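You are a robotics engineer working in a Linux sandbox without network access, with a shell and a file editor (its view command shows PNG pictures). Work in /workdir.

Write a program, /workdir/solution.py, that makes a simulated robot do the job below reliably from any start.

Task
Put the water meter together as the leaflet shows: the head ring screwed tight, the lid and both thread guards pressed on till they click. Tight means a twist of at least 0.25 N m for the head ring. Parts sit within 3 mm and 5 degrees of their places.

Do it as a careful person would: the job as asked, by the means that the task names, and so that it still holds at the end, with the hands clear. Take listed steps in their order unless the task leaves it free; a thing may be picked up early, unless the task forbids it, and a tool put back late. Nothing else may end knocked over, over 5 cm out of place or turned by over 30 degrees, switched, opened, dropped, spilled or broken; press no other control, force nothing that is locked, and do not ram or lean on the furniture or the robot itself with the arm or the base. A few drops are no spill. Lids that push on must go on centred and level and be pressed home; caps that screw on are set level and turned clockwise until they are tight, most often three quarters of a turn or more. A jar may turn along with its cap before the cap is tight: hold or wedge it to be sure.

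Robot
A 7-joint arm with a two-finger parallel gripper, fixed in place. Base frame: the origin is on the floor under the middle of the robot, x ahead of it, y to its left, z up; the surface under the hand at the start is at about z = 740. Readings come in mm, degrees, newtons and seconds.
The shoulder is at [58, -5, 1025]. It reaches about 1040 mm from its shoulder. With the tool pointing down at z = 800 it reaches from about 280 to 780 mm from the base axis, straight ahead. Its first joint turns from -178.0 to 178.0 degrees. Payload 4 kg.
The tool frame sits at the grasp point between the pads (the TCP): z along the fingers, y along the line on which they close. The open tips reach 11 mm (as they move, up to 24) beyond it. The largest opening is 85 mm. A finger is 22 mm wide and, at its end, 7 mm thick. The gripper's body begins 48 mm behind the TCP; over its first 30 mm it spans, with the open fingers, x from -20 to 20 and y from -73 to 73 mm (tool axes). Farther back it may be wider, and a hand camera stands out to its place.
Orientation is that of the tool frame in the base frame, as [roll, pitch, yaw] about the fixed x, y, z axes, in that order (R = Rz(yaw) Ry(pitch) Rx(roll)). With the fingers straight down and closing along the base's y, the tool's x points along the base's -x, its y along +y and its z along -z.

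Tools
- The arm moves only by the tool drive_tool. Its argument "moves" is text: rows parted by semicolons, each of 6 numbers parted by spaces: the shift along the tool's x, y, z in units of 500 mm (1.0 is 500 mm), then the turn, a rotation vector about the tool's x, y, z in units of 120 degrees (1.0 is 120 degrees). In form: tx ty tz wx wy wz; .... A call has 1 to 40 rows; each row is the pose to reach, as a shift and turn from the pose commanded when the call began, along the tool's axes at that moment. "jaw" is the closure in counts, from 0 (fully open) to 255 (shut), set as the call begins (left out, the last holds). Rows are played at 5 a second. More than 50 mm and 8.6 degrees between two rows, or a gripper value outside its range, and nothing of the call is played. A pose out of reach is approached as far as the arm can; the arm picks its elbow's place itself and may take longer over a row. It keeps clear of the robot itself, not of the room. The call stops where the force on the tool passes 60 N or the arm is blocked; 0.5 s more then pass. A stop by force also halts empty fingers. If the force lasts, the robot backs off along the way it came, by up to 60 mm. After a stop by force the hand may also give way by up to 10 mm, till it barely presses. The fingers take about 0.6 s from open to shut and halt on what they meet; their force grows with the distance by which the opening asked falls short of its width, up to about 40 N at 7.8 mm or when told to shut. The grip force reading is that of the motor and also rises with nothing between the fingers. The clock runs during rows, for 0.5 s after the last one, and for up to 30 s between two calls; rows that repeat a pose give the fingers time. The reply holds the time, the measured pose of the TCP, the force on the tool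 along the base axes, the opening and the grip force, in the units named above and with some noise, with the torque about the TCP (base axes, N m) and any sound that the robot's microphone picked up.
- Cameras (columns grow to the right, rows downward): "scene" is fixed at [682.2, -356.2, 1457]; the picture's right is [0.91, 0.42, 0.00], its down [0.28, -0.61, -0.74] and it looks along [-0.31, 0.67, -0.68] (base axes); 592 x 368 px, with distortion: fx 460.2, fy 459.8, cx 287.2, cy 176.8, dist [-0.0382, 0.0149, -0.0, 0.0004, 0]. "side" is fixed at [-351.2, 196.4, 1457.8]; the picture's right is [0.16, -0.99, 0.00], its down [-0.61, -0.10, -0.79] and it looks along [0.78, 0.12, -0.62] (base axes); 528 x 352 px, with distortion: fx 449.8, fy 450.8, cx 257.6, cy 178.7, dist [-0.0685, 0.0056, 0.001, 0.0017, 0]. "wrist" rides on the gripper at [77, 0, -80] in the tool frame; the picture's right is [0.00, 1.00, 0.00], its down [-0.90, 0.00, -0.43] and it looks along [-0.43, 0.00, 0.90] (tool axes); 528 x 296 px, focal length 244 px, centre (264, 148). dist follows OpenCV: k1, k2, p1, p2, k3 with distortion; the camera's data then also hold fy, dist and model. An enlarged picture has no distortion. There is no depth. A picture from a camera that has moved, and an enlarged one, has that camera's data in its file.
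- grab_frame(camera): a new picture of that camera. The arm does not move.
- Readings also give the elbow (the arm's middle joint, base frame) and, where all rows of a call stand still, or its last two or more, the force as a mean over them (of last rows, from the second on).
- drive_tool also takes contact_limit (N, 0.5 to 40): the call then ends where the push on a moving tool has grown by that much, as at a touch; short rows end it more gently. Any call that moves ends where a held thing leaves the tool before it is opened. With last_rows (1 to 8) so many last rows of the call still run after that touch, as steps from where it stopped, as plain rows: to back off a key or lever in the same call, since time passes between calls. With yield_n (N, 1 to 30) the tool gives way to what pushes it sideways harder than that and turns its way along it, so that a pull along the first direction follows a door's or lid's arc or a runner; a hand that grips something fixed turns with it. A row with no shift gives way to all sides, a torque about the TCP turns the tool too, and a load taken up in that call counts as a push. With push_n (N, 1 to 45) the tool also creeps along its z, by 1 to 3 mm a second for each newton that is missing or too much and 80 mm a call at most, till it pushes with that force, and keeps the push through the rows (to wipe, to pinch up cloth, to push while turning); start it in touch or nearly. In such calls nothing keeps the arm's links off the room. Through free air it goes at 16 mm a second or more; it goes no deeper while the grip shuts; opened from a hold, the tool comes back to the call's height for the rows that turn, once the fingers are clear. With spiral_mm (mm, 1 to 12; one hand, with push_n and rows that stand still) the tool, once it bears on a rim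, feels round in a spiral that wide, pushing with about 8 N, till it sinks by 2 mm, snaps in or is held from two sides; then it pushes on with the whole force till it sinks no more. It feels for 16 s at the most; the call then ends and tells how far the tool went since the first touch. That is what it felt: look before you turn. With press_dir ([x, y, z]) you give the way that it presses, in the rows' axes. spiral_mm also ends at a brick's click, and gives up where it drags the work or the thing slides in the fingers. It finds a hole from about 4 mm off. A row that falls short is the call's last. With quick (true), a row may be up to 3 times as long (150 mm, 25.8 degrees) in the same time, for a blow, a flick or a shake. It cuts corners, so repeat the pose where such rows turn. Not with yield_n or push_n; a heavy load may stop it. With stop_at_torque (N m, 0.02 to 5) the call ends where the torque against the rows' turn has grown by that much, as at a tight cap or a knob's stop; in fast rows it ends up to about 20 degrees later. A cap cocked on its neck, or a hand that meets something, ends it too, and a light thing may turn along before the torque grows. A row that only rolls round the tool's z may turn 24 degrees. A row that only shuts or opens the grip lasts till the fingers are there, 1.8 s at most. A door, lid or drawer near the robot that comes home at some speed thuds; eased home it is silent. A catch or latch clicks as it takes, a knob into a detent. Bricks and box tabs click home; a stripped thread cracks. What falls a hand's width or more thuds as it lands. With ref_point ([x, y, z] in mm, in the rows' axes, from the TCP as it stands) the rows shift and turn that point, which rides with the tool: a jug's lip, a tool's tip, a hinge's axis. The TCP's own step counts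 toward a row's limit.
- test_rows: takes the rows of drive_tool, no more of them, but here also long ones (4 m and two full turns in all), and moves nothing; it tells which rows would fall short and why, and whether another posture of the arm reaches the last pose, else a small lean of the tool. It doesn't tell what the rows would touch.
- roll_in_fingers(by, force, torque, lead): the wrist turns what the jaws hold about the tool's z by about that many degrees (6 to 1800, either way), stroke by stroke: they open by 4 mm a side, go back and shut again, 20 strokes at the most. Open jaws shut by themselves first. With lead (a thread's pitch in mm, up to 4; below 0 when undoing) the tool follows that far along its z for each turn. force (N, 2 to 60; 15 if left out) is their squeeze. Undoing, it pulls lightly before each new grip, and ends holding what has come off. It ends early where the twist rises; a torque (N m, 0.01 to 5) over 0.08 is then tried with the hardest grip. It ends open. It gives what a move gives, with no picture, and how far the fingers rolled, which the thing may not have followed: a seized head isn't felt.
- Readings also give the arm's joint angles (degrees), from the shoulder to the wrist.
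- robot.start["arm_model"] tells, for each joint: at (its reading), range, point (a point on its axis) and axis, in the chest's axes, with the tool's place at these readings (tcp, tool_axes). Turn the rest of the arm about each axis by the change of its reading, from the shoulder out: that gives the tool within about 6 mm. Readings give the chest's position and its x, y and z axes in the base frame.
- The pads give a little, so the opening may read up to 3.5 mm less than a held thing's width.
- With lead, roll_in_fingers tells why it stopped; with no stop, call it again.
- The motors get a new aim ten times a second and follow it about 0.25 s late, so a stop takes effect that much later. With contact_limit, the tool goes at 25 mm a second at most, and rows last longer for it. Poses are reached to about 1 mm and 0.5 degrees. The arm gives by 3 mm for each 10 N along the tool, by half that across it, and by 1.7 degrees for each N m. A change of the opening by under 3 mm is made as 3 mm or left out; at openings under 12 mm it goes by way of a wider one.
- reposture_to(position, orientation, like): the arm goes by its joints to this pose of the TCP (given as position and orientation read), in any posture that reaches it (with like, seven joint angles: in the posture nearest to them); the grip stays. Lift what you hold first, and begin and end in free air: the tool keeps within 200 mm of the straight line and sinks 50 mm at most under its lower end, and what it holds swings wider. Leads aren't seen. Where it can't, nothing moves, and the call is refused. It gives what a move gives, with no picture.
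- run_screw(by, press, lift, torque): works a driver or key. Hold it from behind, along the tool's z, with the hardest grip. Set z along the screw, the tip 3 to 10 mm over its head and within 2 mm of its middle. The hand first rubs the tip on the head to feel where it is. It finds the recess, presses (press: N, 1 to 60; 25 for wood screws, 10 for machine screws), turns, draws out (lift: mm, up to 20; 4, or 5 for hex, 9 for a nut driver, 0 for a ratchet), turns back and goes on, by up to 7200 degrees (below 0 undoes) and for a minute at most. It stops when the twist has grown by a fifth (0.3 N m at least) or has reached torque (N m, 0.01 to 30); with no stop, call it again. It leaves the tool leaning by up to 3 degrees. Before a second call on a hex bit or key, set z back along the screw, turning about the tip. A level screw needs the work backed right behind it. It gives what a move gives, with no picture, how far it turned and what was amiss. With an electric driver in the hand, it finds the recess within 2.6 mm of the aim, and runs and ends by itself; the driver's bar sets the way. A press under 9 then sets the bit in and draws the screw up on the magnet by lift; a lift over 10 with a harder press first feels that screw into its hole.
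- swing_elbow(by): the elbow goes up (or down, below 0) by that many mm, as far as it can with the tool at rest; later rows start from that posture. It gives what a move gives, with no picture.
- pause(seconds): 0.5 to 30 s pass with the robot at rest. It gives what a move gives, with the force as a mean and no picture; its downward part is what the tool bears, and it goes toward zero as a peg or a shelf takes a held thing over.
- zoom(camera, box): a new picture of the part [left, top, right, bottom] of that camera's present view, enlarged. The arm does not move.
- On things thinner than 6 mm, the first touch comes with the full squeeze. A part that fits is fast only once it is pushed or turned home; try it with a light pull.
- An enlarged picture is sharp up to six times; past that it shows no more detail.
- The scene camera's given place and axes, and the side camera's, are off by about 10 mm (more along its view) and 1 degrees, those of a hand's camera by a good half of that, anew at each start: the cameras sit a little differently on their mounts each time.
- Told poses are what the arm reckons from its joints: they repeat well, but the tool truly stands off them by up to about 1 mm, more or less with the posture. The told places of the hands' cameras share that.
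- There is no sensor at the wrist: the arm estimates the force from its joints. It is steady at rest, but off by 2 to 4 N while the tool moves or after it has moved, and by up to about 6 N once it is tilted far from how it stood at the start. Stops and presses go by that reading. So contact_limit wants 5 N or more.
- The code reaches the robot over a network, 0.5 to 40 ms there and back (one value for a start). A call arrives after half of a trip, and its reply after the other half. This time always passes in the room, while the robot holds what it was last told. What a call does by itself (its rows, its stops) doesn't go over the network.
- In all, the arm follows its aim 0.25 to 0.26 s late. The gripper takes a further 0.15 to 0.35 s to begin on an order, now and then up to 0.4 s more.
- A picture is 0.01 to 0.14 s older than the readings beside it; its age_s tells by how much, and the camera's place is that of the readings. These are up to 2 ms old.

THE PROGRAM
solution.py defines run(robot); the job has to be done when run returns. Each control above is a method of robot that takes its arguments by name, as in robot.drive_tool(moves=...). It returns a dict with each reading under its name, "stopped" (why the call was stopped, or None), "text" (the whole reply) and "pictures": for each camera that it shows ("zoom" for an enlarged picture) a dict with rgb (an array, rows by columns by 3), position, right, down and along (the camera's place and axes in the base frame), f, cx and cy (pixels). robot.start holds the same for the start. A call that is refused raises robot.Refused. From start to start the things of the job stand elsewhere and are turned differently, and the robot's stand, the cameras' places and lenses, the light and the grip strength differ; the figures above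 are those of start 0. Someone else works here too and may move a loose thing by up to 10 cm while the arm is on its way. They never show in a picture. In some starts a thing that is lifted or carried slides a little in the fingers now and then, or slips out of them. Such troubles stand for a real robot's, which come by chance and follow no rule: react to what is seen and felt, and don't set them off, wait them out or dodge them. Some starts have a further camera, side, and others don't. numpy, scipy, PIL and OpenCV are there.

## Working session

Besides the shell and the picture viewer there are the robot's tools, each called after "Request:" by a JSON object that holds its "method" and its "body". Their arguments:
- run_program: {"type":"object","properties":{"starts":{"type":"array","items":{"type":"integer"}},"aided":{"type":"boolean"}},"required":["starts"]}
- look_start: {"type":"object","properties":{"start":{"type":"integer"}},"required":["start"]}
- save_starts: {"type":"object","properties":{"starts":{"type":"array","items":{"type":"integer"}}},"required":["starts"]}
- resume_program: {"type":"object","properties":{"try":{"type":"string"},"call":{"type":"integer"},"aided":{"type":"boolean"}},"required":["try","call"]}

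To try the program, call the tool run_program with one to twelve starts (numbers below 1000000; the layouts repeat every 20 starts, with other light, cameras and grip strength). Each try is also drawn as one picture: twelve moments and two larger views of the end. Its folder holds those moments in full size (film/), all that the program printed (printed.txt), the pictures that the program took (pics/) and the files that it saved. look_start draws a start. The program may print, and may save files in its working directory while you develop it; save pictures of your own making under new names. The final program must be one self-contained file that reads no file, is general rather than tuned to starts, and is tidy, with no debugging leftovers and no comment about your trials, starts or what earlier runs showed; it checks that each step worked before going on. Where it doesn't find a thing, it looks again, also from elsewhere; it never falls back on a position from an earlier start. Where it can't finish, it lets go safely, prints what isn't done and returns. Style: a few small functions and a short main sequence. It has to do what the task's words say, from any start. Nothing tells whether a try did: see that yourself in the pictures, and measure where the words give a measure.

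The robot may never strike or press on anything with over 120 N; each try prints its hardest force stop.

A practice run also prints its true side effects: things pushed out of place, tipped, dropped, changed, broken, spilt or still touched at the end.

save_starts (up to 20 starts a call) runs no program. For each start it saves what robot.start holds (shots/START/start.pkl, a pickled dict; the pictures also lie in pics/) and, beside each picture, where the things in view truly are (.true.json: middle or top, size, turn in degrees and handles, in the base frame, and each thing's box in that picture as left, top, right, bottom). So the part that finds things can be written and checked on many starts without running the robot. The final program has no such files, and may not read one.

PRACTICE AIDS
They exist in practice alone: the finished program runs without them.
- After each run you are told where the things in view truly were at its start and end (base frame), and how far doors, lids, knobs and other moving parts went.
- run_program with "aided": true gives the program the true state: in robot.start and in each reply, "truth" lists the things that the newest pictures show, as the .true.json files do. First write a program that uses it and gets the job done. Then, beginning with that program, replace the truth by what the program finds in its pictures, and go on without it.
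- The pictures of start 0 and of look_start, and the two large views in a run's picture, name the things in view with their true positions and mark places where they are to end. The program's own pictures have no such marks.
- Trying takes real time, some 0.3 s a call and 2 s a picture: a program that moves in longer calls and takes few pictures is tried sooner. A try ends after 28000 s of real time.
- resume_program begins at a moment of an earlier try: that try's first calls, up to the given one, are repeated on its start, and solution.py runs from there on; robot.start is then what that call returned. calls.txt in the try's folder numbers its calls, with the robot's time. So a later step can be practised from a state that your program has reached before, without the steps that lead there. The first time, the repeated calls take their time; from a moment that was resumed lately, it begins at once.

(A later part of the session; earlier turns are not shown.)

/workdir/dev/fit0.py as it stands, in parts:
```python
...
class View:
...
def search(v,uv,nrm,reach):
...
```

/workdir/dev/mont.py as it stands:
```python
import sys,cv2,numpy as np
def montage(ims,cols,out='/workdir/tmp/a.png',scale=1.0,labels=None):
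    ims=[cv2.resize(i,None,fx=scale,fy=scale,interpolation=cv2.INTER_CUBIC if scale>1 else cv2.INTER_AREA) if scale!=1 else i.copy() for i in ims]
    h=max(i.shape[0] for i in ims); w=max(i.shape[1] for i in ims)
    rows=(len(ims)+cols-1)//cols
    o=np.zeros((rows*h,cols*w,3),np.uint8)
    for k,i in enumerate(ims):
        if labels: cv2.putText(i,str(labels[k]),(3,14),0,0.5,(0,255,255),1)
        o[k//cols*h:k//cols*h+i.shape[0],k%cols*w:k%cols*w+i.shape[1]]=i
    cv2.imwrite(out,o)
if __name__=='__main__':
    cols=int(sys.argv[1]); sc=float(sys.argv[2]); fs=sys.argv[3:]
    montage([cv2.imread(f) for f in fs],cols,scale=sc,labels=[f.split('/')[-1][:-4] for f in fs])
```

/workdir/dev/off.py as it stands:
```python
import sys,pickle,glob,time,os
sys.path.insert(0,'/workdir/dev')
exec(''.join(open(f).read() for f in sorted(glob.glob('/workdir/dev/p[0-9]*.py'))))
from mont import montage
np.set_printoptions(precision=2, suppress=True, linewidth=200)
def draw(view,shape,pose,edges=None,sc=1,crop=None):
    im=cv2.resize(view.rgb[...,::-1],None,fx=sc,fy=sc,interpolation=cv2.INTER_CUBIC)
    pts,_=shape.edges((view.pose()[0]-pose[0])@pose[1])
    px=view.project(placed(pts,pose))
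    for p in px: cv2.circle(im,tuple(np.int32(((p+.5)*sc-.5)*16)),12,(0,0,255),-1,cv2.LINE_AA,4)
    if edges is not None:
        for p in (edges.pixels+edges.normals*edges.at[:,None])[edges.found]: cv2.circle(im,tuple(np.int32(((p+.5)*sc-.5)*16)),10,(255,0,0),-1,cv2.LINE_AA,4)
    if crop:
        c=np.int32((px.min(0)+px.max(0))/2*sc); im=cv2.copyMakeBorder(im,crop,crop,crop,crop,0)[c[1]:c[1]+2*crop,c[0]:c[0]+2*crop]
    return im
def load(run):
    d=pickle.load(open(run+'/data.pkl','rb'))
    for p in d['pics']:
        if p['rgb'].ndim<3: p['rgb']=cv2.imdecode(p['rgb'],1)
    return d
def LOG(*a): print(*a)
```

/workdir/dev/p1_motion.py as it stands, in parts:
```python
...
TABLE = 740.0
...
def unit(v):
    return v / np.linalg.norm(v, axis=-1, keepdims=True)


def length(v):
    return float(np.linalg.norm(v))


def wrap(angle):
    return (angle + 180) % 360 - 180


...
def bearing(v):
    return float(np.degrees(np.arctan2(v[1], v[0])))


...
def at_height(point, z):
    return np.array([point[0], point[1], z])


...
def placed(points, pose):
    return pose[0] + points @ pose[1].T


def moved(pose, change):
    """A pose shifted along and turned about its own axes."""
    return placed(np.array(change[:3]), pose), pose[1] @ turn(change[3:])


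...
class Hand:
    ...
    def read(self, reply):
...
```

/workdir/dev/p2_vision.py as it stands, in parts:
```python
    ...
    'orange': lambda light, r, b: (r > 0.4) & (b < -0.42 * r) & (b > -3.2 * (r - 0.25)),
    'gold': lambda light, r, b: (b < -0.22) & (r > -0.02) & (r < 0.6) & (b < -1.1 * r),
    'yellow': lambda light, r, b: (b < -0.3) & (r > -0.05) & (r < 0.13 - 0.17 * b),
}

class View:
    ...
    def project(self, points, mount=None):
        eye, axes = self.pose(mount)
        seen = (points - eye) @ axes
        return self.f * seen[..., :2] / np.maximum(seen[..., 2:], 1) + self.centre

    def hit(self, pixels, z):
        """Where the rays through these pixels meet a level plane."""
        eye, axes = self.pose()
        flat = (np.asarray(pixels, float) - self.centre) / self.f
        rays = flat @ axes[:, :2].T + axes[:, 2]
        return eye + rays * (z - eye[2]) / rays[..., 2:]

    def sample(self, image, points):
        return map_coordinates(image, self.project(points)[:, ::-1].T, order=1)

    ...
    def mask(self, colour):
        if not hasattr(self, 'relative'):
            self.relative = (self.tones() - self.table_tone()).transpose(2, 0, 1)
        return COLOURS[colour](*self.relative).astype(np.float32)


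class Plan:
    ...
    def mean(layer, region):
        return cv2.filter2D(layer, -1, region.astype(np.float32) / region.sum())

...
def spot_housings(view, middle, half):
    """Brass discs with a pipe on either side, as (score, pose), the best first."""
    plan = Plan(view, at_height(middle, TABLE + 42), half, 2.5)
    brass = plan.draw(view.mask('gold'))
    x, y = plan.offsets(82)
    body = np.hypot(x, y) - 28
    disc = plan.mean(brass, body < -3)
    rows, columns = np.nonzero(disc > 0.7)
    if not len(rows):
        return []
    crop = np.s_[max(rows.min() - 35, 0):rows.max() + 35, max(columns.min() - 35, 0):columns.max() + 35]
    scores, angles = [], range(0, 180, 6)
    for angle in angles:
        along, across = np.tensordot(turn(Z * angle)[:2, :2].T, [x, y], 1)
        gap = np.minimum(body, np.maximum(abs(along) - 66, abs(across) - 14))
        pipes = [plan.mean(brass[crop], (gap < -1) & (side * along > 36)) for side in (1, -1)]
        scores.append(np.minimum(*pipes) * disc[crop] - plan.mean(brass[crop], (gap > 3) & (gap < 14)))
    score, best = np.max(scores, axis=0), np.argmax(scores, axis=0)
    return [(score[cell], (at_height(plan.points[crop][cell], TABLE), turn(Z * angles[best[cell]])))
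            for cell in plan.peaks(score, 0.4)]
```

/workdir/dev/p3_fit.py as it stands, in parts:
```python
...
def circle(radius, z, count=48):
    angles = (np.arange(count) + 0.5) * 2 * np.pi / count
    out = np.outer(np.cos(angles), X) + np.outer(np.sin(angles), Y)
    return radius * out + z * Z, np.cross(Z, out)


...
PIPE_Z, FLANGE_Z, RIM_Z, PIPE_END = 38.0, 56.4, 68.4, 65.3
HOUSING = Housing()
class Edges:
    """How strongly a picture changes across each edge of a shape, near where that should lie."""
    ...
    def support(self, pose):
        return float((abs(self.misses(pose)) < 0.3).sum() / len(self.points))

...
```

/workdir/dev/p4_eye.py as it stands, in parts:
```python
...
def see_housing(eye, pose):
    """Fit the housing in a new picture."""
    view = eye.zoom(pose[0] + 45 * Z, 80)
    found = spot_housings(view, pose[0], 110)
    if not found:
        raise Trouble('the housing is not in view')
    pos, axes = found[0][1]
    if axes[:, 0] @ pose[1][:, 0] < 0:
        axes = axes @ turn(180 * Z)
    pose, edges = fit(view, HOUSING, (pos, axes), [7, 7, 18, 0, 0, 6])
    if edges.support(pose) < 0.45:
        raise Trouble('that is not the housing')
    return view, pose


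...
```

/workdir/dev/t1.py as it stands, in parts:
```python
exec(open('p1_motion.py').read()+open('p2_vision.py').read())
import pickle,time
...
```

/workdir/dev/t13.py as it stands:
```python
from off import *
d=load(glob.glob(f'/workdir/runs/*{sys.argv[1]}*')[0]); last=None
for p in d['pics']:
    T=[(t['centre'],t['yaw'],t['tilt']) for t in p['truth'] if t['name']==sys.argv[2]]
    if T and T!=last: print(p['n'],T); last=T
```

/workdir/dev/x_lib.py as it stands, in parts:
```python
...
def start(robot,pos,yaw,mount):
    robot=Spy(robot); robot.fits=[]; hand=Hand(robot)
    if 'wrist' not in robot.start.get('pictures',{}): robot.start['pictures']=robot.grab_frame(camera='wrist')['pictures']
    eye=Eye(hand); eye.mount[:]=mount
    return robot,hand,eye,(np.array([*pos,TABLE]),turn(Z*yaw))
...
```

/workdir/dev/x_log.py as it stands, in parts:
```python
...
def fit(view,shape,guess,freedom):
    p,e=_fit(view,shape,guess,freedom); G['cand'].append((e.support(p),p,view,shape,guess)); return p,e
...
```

View /workdir/tmp/a.png

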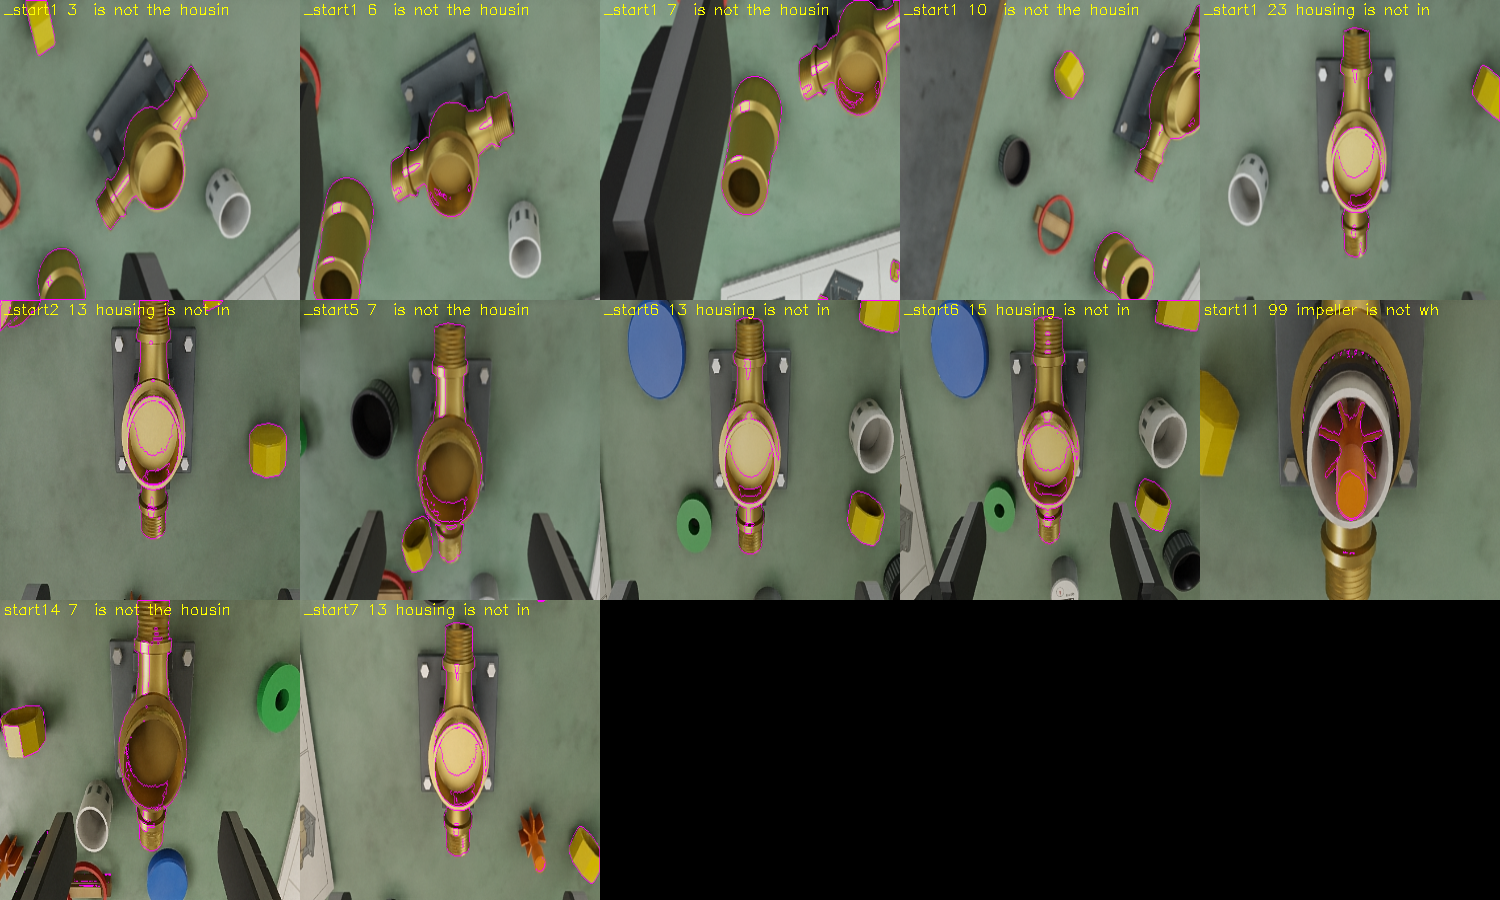

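```bash
cd /workdir/dev; cat > t21.py <<'E'
from off import *
import re
C='/workdir/tmp/hous.pkl'
if not os.path.exists(C):
    S=[]
    for run in sorted(glob.glob('/workdir/runs/02[678]*')):
        L=open(run+'/log.txt').read().split('-> calibrate')[0]; last=int(re.findall(r'#(\d+)',L)[-1])
        d=load(run); zs=[int(n) for n in re.findall(r'#(\d+) zoom',L)]
        for p in d['pics']:
            if p['n']<=last: S.append((run[-11:],p['n'],p['n'] in zs,{k:p[k] for k in('rgb','f','cx','cy','right','down','along','position')},d['housing'],d['mount']))
    pickle.dump(S,open(C,'wb'))
S=pickle.load(open(C,'rb'))
for run,n,z,p,H,m in S:
    v=View(p,np.zeros(6)); t=View(p,m)
    app=at_height(v.hit(t.project(H[0]+50*Z),TABLE+50),TABLE)
    f=spot_housings(v,H[0],110 if z else 420)
    if not f: print(run,n,z,'NONE'); continue
    pos,axes=f[0][1]; e=(pos-app)@H[1]; a=wrap(2*(bearing(axes[:,0])-bearing(H[1][:,0])))/2
    s=''
    if z:
        try:
            pose,edges=fit(v,HOUSING,(pos,axes),[7,7,18,0,0,6]); s=edges.support(pose)
        except Trouble: s=0
        try: st=Edges(t,HOUSING,H,.5).support(H)
        except Trouble: st=0
        if s<0.55 or s<st-.1 or f[0][0]<.55: print(run,n,z,round(f[0][0],2),e[:2],round(a),'sup',round(s,2),'true',round(st,2))
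    elif f[0][0]<.55 or length(e)>8: print(run,n,z,[round(x[0],2) for x in f],e[:2],round(a))
print(len(S))
E
python3 t21.py
```

```text
/026_start0 2 False [np.float32(0.54)] [-0.34 -3.51] 3
/026_start1 3 True 0.76 [-2.81 -2.55] 3 sup 0.35 true 0.16
/026_start1 6 True 0.75 [-3.64 -4.44] 3 sup 0.25 true 0.17
/026_start1 7 True 0.59 [136.16  24.9 ] 45 sup 0.29 true 0.17
/026_start1 9 False [np.float32(0.51)] [ 5.15 -3.13] 3
/026_start1 10 True 0.54 [ 5.15 -3.14] 3 sup 0.23 true 0.07
/026_start1 23 True NONE
/026_start2 13 True NONE
/027_start3 2 False [np.float32(0.5)] [-1.75 -1.52] -3
/027_start3 15 True 0.77 [-3.    0.14] 3 sup 0.52 true 0.51
/027_start5 7 True 0.62 [4.67 0.52] 0 sup 0.29 true 0.71
/027_start6 13 True NONE
/027_start6 15 True NONE
028_start14 2 False [np.float32(0.48)] [ 1.05 -3.48] -3
028_start14 11 True 0.75 [ 1.66 -1.08] 3 sup 0.78 true 0.96
/028_start7 13 True NONE
/028_start8 5 True 0.72 [ 2.7 -0. ] -3 sup 0.71 true 0.87
127
```

```bash
cd /workdir/dev; cat > t22.py <<'E'
from off import *
S=pickle.load(open('/workdir/tmp/hous.pkl','rb'))
ims=[]
for run,n,z,p,H,m in S:
    if (run[-6:],n) in (('start1',3),('start1',6),('start5',7),('start3',15)):
        t=View(p,m); ims.append(draw(t,HOUSING,H,sc=1.5)); print(run,n,m,p['f'],p['position'],H[0])
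montage(ims,2)
E
python3 t22.py; sed -n 1,14p ../runs/026_start1/log.txt | cut -c1-220
```

```text
/026_start1 3 [-4.53 -3.05 -9.82 -0.33  0.51  0.55] 802.3 [ 335.2  188.  1200.9] [593.43 395.73 740.  ]
/026_start1 6 [-4.53 -3.05 -9.82 -0.33  0.51  0.55] 937.8 [ 230.8  289.7 1200.4] [593.43 395.73 740.  ]
/027_start3 15 [-1.73  1.17 -5.31  0.07 -0.12 -0.  ] 314.0 [542.7 310.2 936.6] [486.87 361.59 740.  ]
/027_start5 7 [-3.42  0.71  9.59  0.08 -0.43 -0.49] 314.0 [505.3  -5.  936.7] [499.7  -90.02 740.  ]
  #1 t1.4  r4 P[412.7, 185.3, 1120.5] O[179.8, 0.0, 178.0] F[-0.5, 0.1, -0.4] M[0.12, 0.0, -0.14] op85.1 g0.2 J[3, 14, -32, 79, 7, 89, 143]
  #2 grab_frame {'camera': 'wrist'}
  #3 zoom {'camera': 'wrist', 'box': [326, 123, 416, 213]}
TROUBLE that is not the housing see_housing<find_housing<__init__<bi
  #4 t4.4  r9 P[302.1, 319.3, 1119.3] O[-179.8, -0.2, -157.4] F[-0.3, -1.5, 1.0] M[0.37, -0.08, 0.01] op85.1 g0.0 J[22, 16, -43, 78, 11, 90, 139]
  #5 grab_frame {'camera': 'wrist'}
  #6 zoom {'camera': 'wrist', 'box': [209, 180, 286, 257]}
TROUBLE that is not the housing see_housing<find_housing<__init__<bi
  #7 zoom {'camera': 'wrist', 'box': [160, 206, 236, 283]}
TROUBLE that is not the housing see_housing<find_housing<__init__<bi
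  #8 t9.4  r15 P[458.2, 17.8, 1120.0] O[179.8, 0.0, 152.8] F[-0.7, -0.8, 0.0] M[0.28, 0.04, 0.1] op85.1 g0.1 J[-14, 13, -21, 79, 4, 89, 146]
  #9 grab_frame {'camera': 'wrist'}
  #10 zoom {'camera': 'wrist', 'box': [381, 0, 528, 146]}
TROUBLE that is not the housing see_housing<find_housing<__init__<bi
```

View /workdir/tmp/a.png

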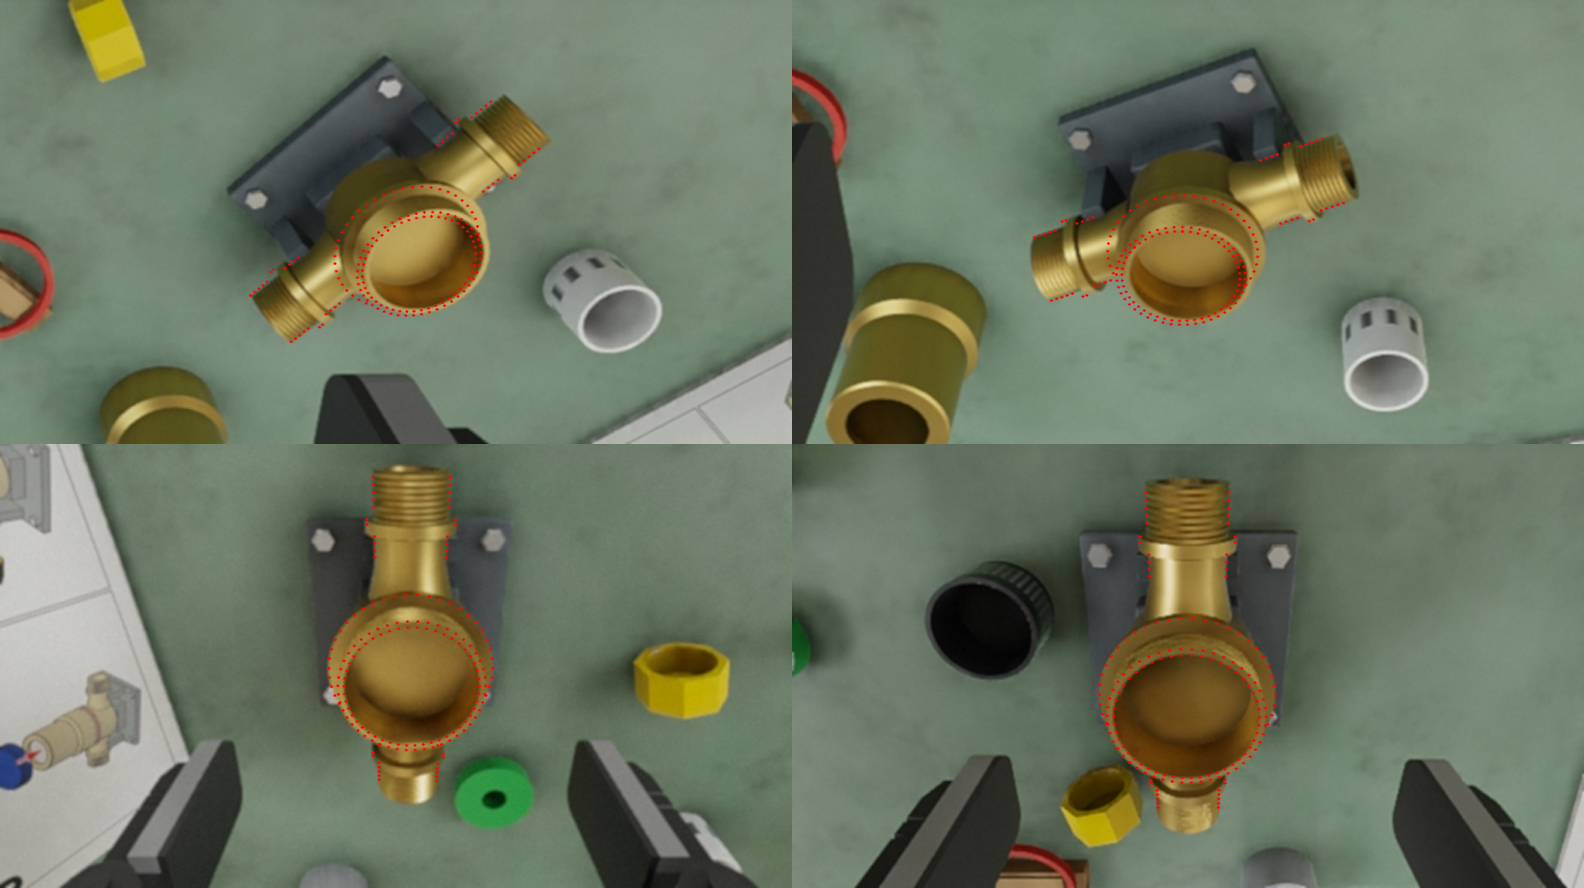

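```bash
cd /workdir/dev; python3 - <<'E'
s=open('p2_vision.py').read()
s=s.replace("""    'gold': lambda light, r, b: (b < -0.22) & (r > -0.02) & (r < 0.6) & (b < -1.1 * r),
""","""    'gold': lambda light, r, b: (b < -0.22) & (r > -0.02) & (r < 0.6) & (b < -1.1 * r),
    'brass': lambda light, r, b: (r - b > 0.26) & (r > -0.02) & (b < -0.05) & (r < 0.9),
""").replace("brass = plan.draw(view.mask('gold'))","brass = plan.draw(view.mask('brass'))")
open('p2_vision.py','w').write(s)
E
python3 t21.py; cat > t22.py <<'E'
from off import *
S=pickle.load(open('/workdir/tmp/hous.pkl','rb'))
ims=[]
for run,n,z,p,H,m in S:
    if (run[-6:],n) in (('start1',3),('start1',6),('start5',7)):
        v=View(p,np.zeros(6)); g=spot_housings(v,H[0],110)[0][1]; fr=np.array([7,7,18,1e-3,1e-3,6])
        ch=Edges(v,HOUSING,g,24).search(g,fr); print(ch)
        pose,e=fit(v,HOUSING,g,fr); print((pose[0]-g[0])@g[1],e.support(pose))
        ims+=[draw(v,HOUSING,g,sc=1.5,crop=200),draw(v,HOUSING,moved(g,ch),sc=1.5,crop=200),draw(v,HOUSING,pose,e,sc=1.5,crop=200)]
montage(ims,3)
E
python3 t22.py
```

```text
/026_start1 3 True 0.77 [-2.81 -2.55] 3 sup 0.35 true 0.16
/026_start1 6 True 0.81 [-5.4  -2.67] 3 sup 0.44 true 0.17
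/026_start1 7 True 0.55 [136.16  24.9 ] 45 sup 0.29 true 0.17
/026_start1 10 True 0.6 [ 3.39 -1.36] 3 sup 0.21 true 0.07
/027_start3 15 True 0.83 [-3.    0.14] 3 sup 0.52 true 0.51
/027_start5 7 True 0.73 [4.67 0.52] 0 sup 0.29 true 0.71
028_start14 11 True 0.81 [ 1.66 -1.08] 3 sup 0.78 true 0.96
/028_start7 5 True 0.9 [0.58 0.73] 3 sup 0.65 true 0.76
/028_start7 9 True 0.77 [0.98 1.49] -3 sup 0.7 true 0.82
/028_start8 5 True 0.77 [ 2.7 -0. ] -3 sup 0.71 true 0.87
127
[ 0.   -1.27  1.29  0.    0.   -2.  ]
[ 0.25 -0.78  1.86] 0.3488372093023256
[-5.73 -7.   -6.43  0.    0.   -2.  ]
[-6.57 -9.69 -8.92] 0.436046511627907
[-0.64  1.91 -3.86  0.    0.    2.  ]
[ 0.04  1.83 -2.46] 0.294478527607362
```

View /workdir/tmp/a.png

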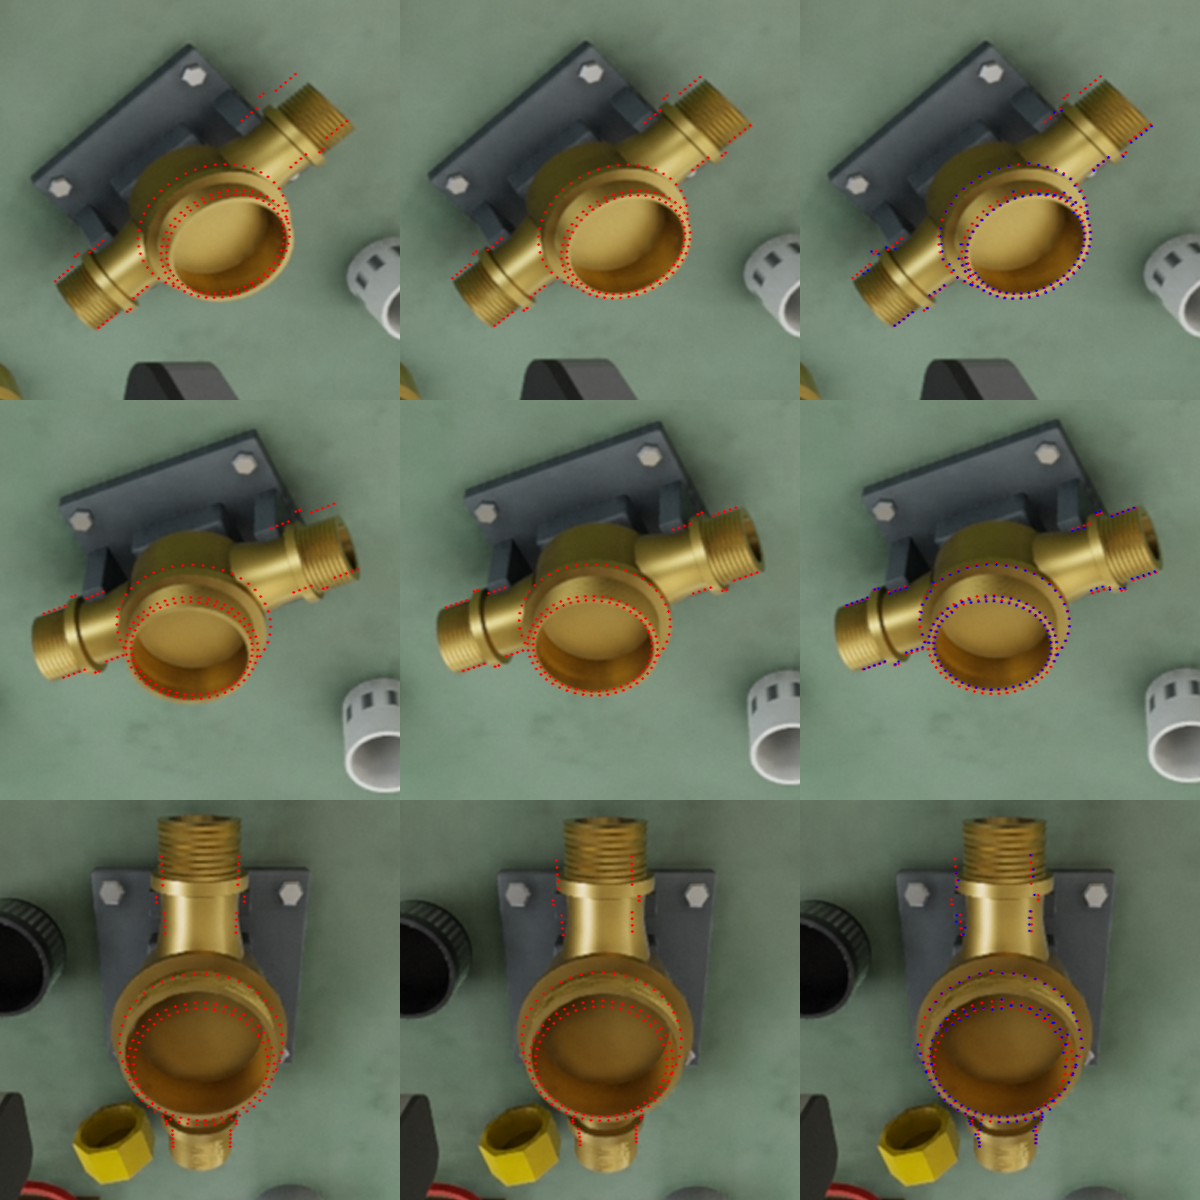

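```bash
cd /workdir/dev; python3 - <<'E'
s=open('p3_fit.py').read()
s+='''

def best_fit(view, shape, guesses, freedom):
    """The fit with most edges in place, as (pose, share of its edges that show)."""
    fits = [fit(view, shape, guess, freedom) for guess in guesses]
    return max(((pose, edges.support(pose)) for pose, edges in fits), key=lambda fitted: fitted[1])
'''
open('p3_fit.py','w').write(s)
s=open('p4_eye.py').read()
s=s.replace("""    pose, edges = fit(view, HOUSING, (pos, axes), [7, 7, 18, 0, 0, 6])
    if edges.support(pose) < 0.45:
""","""    ray = unit(pos + PIPE_Z * Z - view.pose()[0])
    pose, support = best_fit(view, HOUSING, [(pos + depth * ray, axes) for depth in (-14, 0, 14)], [8, 8, 6, 0, 0, 6])
    if support < 0.42:
""")
open('p4_eye.py','w').write(s)
s=open('t21.py').read()
s=s.replace("pose,edges=fit(v,HOUSING,(pos,axes),[7,7,18,0,0,6]); s=edges.support(pose)","ray = unit(pos + PIPE_Z * Z - v.pose()[0]); pose,s=best_fit(v, HOUSING, [(pos + depth * ray, axes) for depth in (-14, 0, 14)], [8, 8, 6, 0, 0, 6])")
open('t21.py','w').write(s)
E
time python3 t21.py
```

```text
/026_start1 3 True 0.77 [-2.81 -2.55] 3 sup 0.5 true 0.16
/026_start1 7 True 0.55 [136.16  24.9 ] 45 sup 0.29 true 0.17
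/026_start1 10 True 0.6 [ 3.39 -1.36] 3 sup 0.32 true 0.07
/027_start3 15 True 0.83 [-3.    0.14] 3 sup 0.53 true 0.51
028_start14 11 True 0.81 [ 1.66 -1.08] 3 sup 0.78 true 0.96
/028_start8 7 True 0.78 [6.39 2.16] 3 sup 0.69 true 0.8
/028_start8 11 True 0.8 [-1.58  0.57] 3 sup 0.73 true 0.91
127
real	0m59.577s
user	1m26.242s
sys	0m8.620s
```

```bash
cd /workdir/dev; cat > t23.py <<'E'
from off import *
for run in sorted(glob.glob('/workdir/runs/02[678]*')):
    d=load(run); out=[]
    for i,tag,pose in d['fits']:
        if tag.startswith('impeller') and ('NO' not in tag or 'seated' in tag):
            v=View(d['pics'][i],d['mount']); v.mask('orange')
            P=placed(circle(3,47)[0],pose); t=[np.median(v.sample(v.relative[k],P)) for k in range(3)]
            Q=placed(circle(0,np.linspace(20,44,48)[:,None])[0],pose)
            out.append((tag.split()[1][:8],np.round(t,2),round(float(v.sample(v.mask('orange'),P).mean()),1),round(float(v.sample(v.mask('orange'),Q).mean()),1)))
    print(run[-7:],out[0],out[-1])
E
python3 t23.py
```

```text
_start0 ('measure_', array([ 0.06,  0.59, -0.63], dtype=float32), 1.0, 1.0) ('see_seat', array([-0.05,  0.7 , -1.75], dtype=float32), 0.0, 0.6)
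_start1 ('measure_', array([-0.07,  0.66, -1.49], dtype=float32), 0.0, 0.8) ('see_seat', array([-0.04,  0.66, -1.71], dtype=float32), 0.0, 0.7)
_start2 ('measure_', array([-0.02,  0.58, -0.7 ], dtype=float32), 1.0, 1.0) ('see_seat', array([-0.01,  0.67, -1.73], dtype=float32), 0.0, 0.7)
_start3 ('measure_', array([ 0.09,  0.49, -0.27], dtype=float32), 1.0, 1.0) ('see_seat', array([-0.01,  0.65, -1.53], dtype=float32), 0.0, 0.7)
_start4 ('measure_', array([ 0.05,  0.45, -0.33], dtype=float32), 1.0, 0.4) ('see_seat', array([-0.05,  0.61, -1.57], dtype=float32), 0.0, 0.6)
_start5 ('measure_', array([-0.05,  0.65, -1.5 ], dtype=float32), 0.0, 0.1) ('see_seat', array([ 0.04,  0.64, -1.51], dtype=float32), 0.0, 0.6)
_start6 ('measure_', array([-0.02,  0.51, -0.52], dtype=float32), 1.0, 0.2) ('pick', array([-0.29,  0.79, -1.72], dtype=float32), 0.6, 0.7)
start10 ('measure_', array([-0.04,  0.65, -1.72], dtype=float32), 0.0, 0.0) ('see_seat', array([-0.01,  0.56, -0.93], dtype=float32), 0.9, 0.7)
start11 ('measure_', array([-0.03,  0.54, -0.73], dtype=float32), 1.0, 0.9) ('see_seat', array([ 0.  ,  0.63, -1.74], dtype=float32), 0.0, 0.6)
start12 ('measure_', array([-0.05,  0.67, -1.39], dtype=float32), 0.1, 0.6) ('see_seat', array([ 0.01,  0.72, -1.57], dtype=float32), 0.0, 0.7)
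start13 ('measure_', array([-0.87,  0.14, -0.04], dtype=float32), 0.0, 0.4) ('see_seat', array([-0.1 ,  0.73, -1.7 ], dtype=float32), 0.0, 0.7)
start14 ('measure_', array([ 0.03,  0.49, -0.5 ], dtype=float32), 1.0, 0.1) ('see_seat', array([-0.  ,  0.56, -0.94], dtype=float32), 1.0, 0.9)
_start7 ('measure_', array([-0.02,  0.63, -1.32], dtype=float32), 0.0, 0.8) ('see_seat', array([-0.02,  0.67, -1.68], dtype=float32), 0.0, 0.7)
_start8 ('measure_', array([-0.02,  0.54, -0.62], dtype=float32), 1.0, 1.0) ('see_seat', array([-0.02,  0.67, -1.47], dtype=float32), 0.0, 0.6)
_start9 ('measure_', array([-0.05,  0.68, -1.05], dtype=float32), 1.0, 1.0) ('see_seat', array([ 0.02,  0.68, -1.74], dtype=float32), 0.0, 0.7)
```

```bash
cd /workdir/dev; python3 - <<'E'
import pickle,glob
s=pickle.load(open('/workdir/shots/0/start.pkl','rb'))
print(s.keys()); m=s['arm_model']
print(m if not isinstance(m,dict) else {k:v for k,v in m.items()})
print(s['text'][-400:])
E
python3 t13.py 028_start10 'head ring' | head -4; python3 t13.py 028_start14 'thread guard' | head -8; grep -h test_rows ../runs/*/log.txt | head -3 | cut -c1-400
```

```text
dict_keys(['stopped', 'text', 'time_s', 'position', 'orientation', 'contact_force', 'moment', 'opening', 'grasp_force', 'joint angles', 'elbow', 'chest position', 'chest axes', 'pictures', 'arm_model'])
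{'at': [-20.04, 23.41, -61.59, 86.94, 20.53, 82.05, 137.53], 'range': [[-175.0, 175.0], [-126.0, 126.0], [-175.0, 175.0], [2.0, 145.0], [-175.0, 175.0], [-117.0, 117.0], [-175.0, 175.0]], 'point': [[60.0, 0.0, -128.4], [58.2, -5.1, 0.0], [134.5, -39.7, 193.1], [209.2, -63.7, 388.4], [357.7, 80.3, 361.5], [434.9, 151.2, 346.6], [434.4, 151.4, 179.2]], 'axis': [[0.0, 0.0, 1.0], [0.3426, 0.9395, 0.0], [-0.3732, 0.1361, -0.9177], [-0.5953, 0.7236, 0.3494], [-0.7305, -0.6685, 0.1398], [-0.6749, 0.7379, 0.0023], [0.0027, -0.0007, 1.0]], 'slides': [False, False, False, False, False, False, False], 'tcp': [434.0, 151.5, 37.1], 'tool_axes': [[-1.0, 0.0005, 0.0027], [0.0005, 1.0, 0.0007], [-0.0027, 0.0007, -1.0]]}
time_s: 0.0
position: [434.0, 151.7, 1062.1]
orientation: [180.0, -0.2, -180.0]
contact_force: [0.0, 0.0, 0.0]
moment: [0.0, 0.0, 0.0]
opening: 85.2
grasp_force: 0.0
joint angles: [-20.0, 23.4, -61.6, 86.9, 20.5, 82.1, 137.5]
elbow: [209.0, -64.1, 1413.0]
chest position: [-0.1, -0.0, 1024.9]
chest axes: [[1.0, 0.0002, 0.0], [-0.0002, 1.0, 0.0], [0.0, 0.0, 1.0]]
4 [([623.0, -464.0, 771.0], 52.0, 0)]
205 [([615.0, -475.0, 771.0], 53.0, 0)]
218 [([499.0, -140.0, 907.0], 143.0, 0)]
220 [([500.0, -141.0, 894.0], 143.0, 0)]
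2 [([320.0, 335.0, 756.0], -98.0, 90), ([400.0, 263.0, 756.0], -110.0, 90)]
300 [([340.0, 489.0, 756.0], 14.0, 90), ([400.0, 263.0, 756.0], -110.0, 90)]
325 [([429.0, 420.0, 788.0], 46.0, 90), ([400.0, 263.0, 756.0], -110.0, 90)]
328 [([433.0, 417.0, 778.0], 46.0, 90), ([400.0, 263.0, 756.0], -110.0, 90)]
354 [([445.0, 403.0, 777.0], 45.0, 90), ([400.0, 263.0, 756.0], -110.0, 90)]
381 [([445.0, 403.0, 777.0], 45.0, 90), ([547.0, 302.0, 788.0], -10.0, 90)]
383 [([445.0, 403.0, 777.0], 45.0, 90), ([544.0, 304.0, 778.0], -58.0, 89)]
408 [([445.0, 403.0, 777.0], 45.0, 90), ([531.0, 318.0, 777.0], -139.0, 90)]
```

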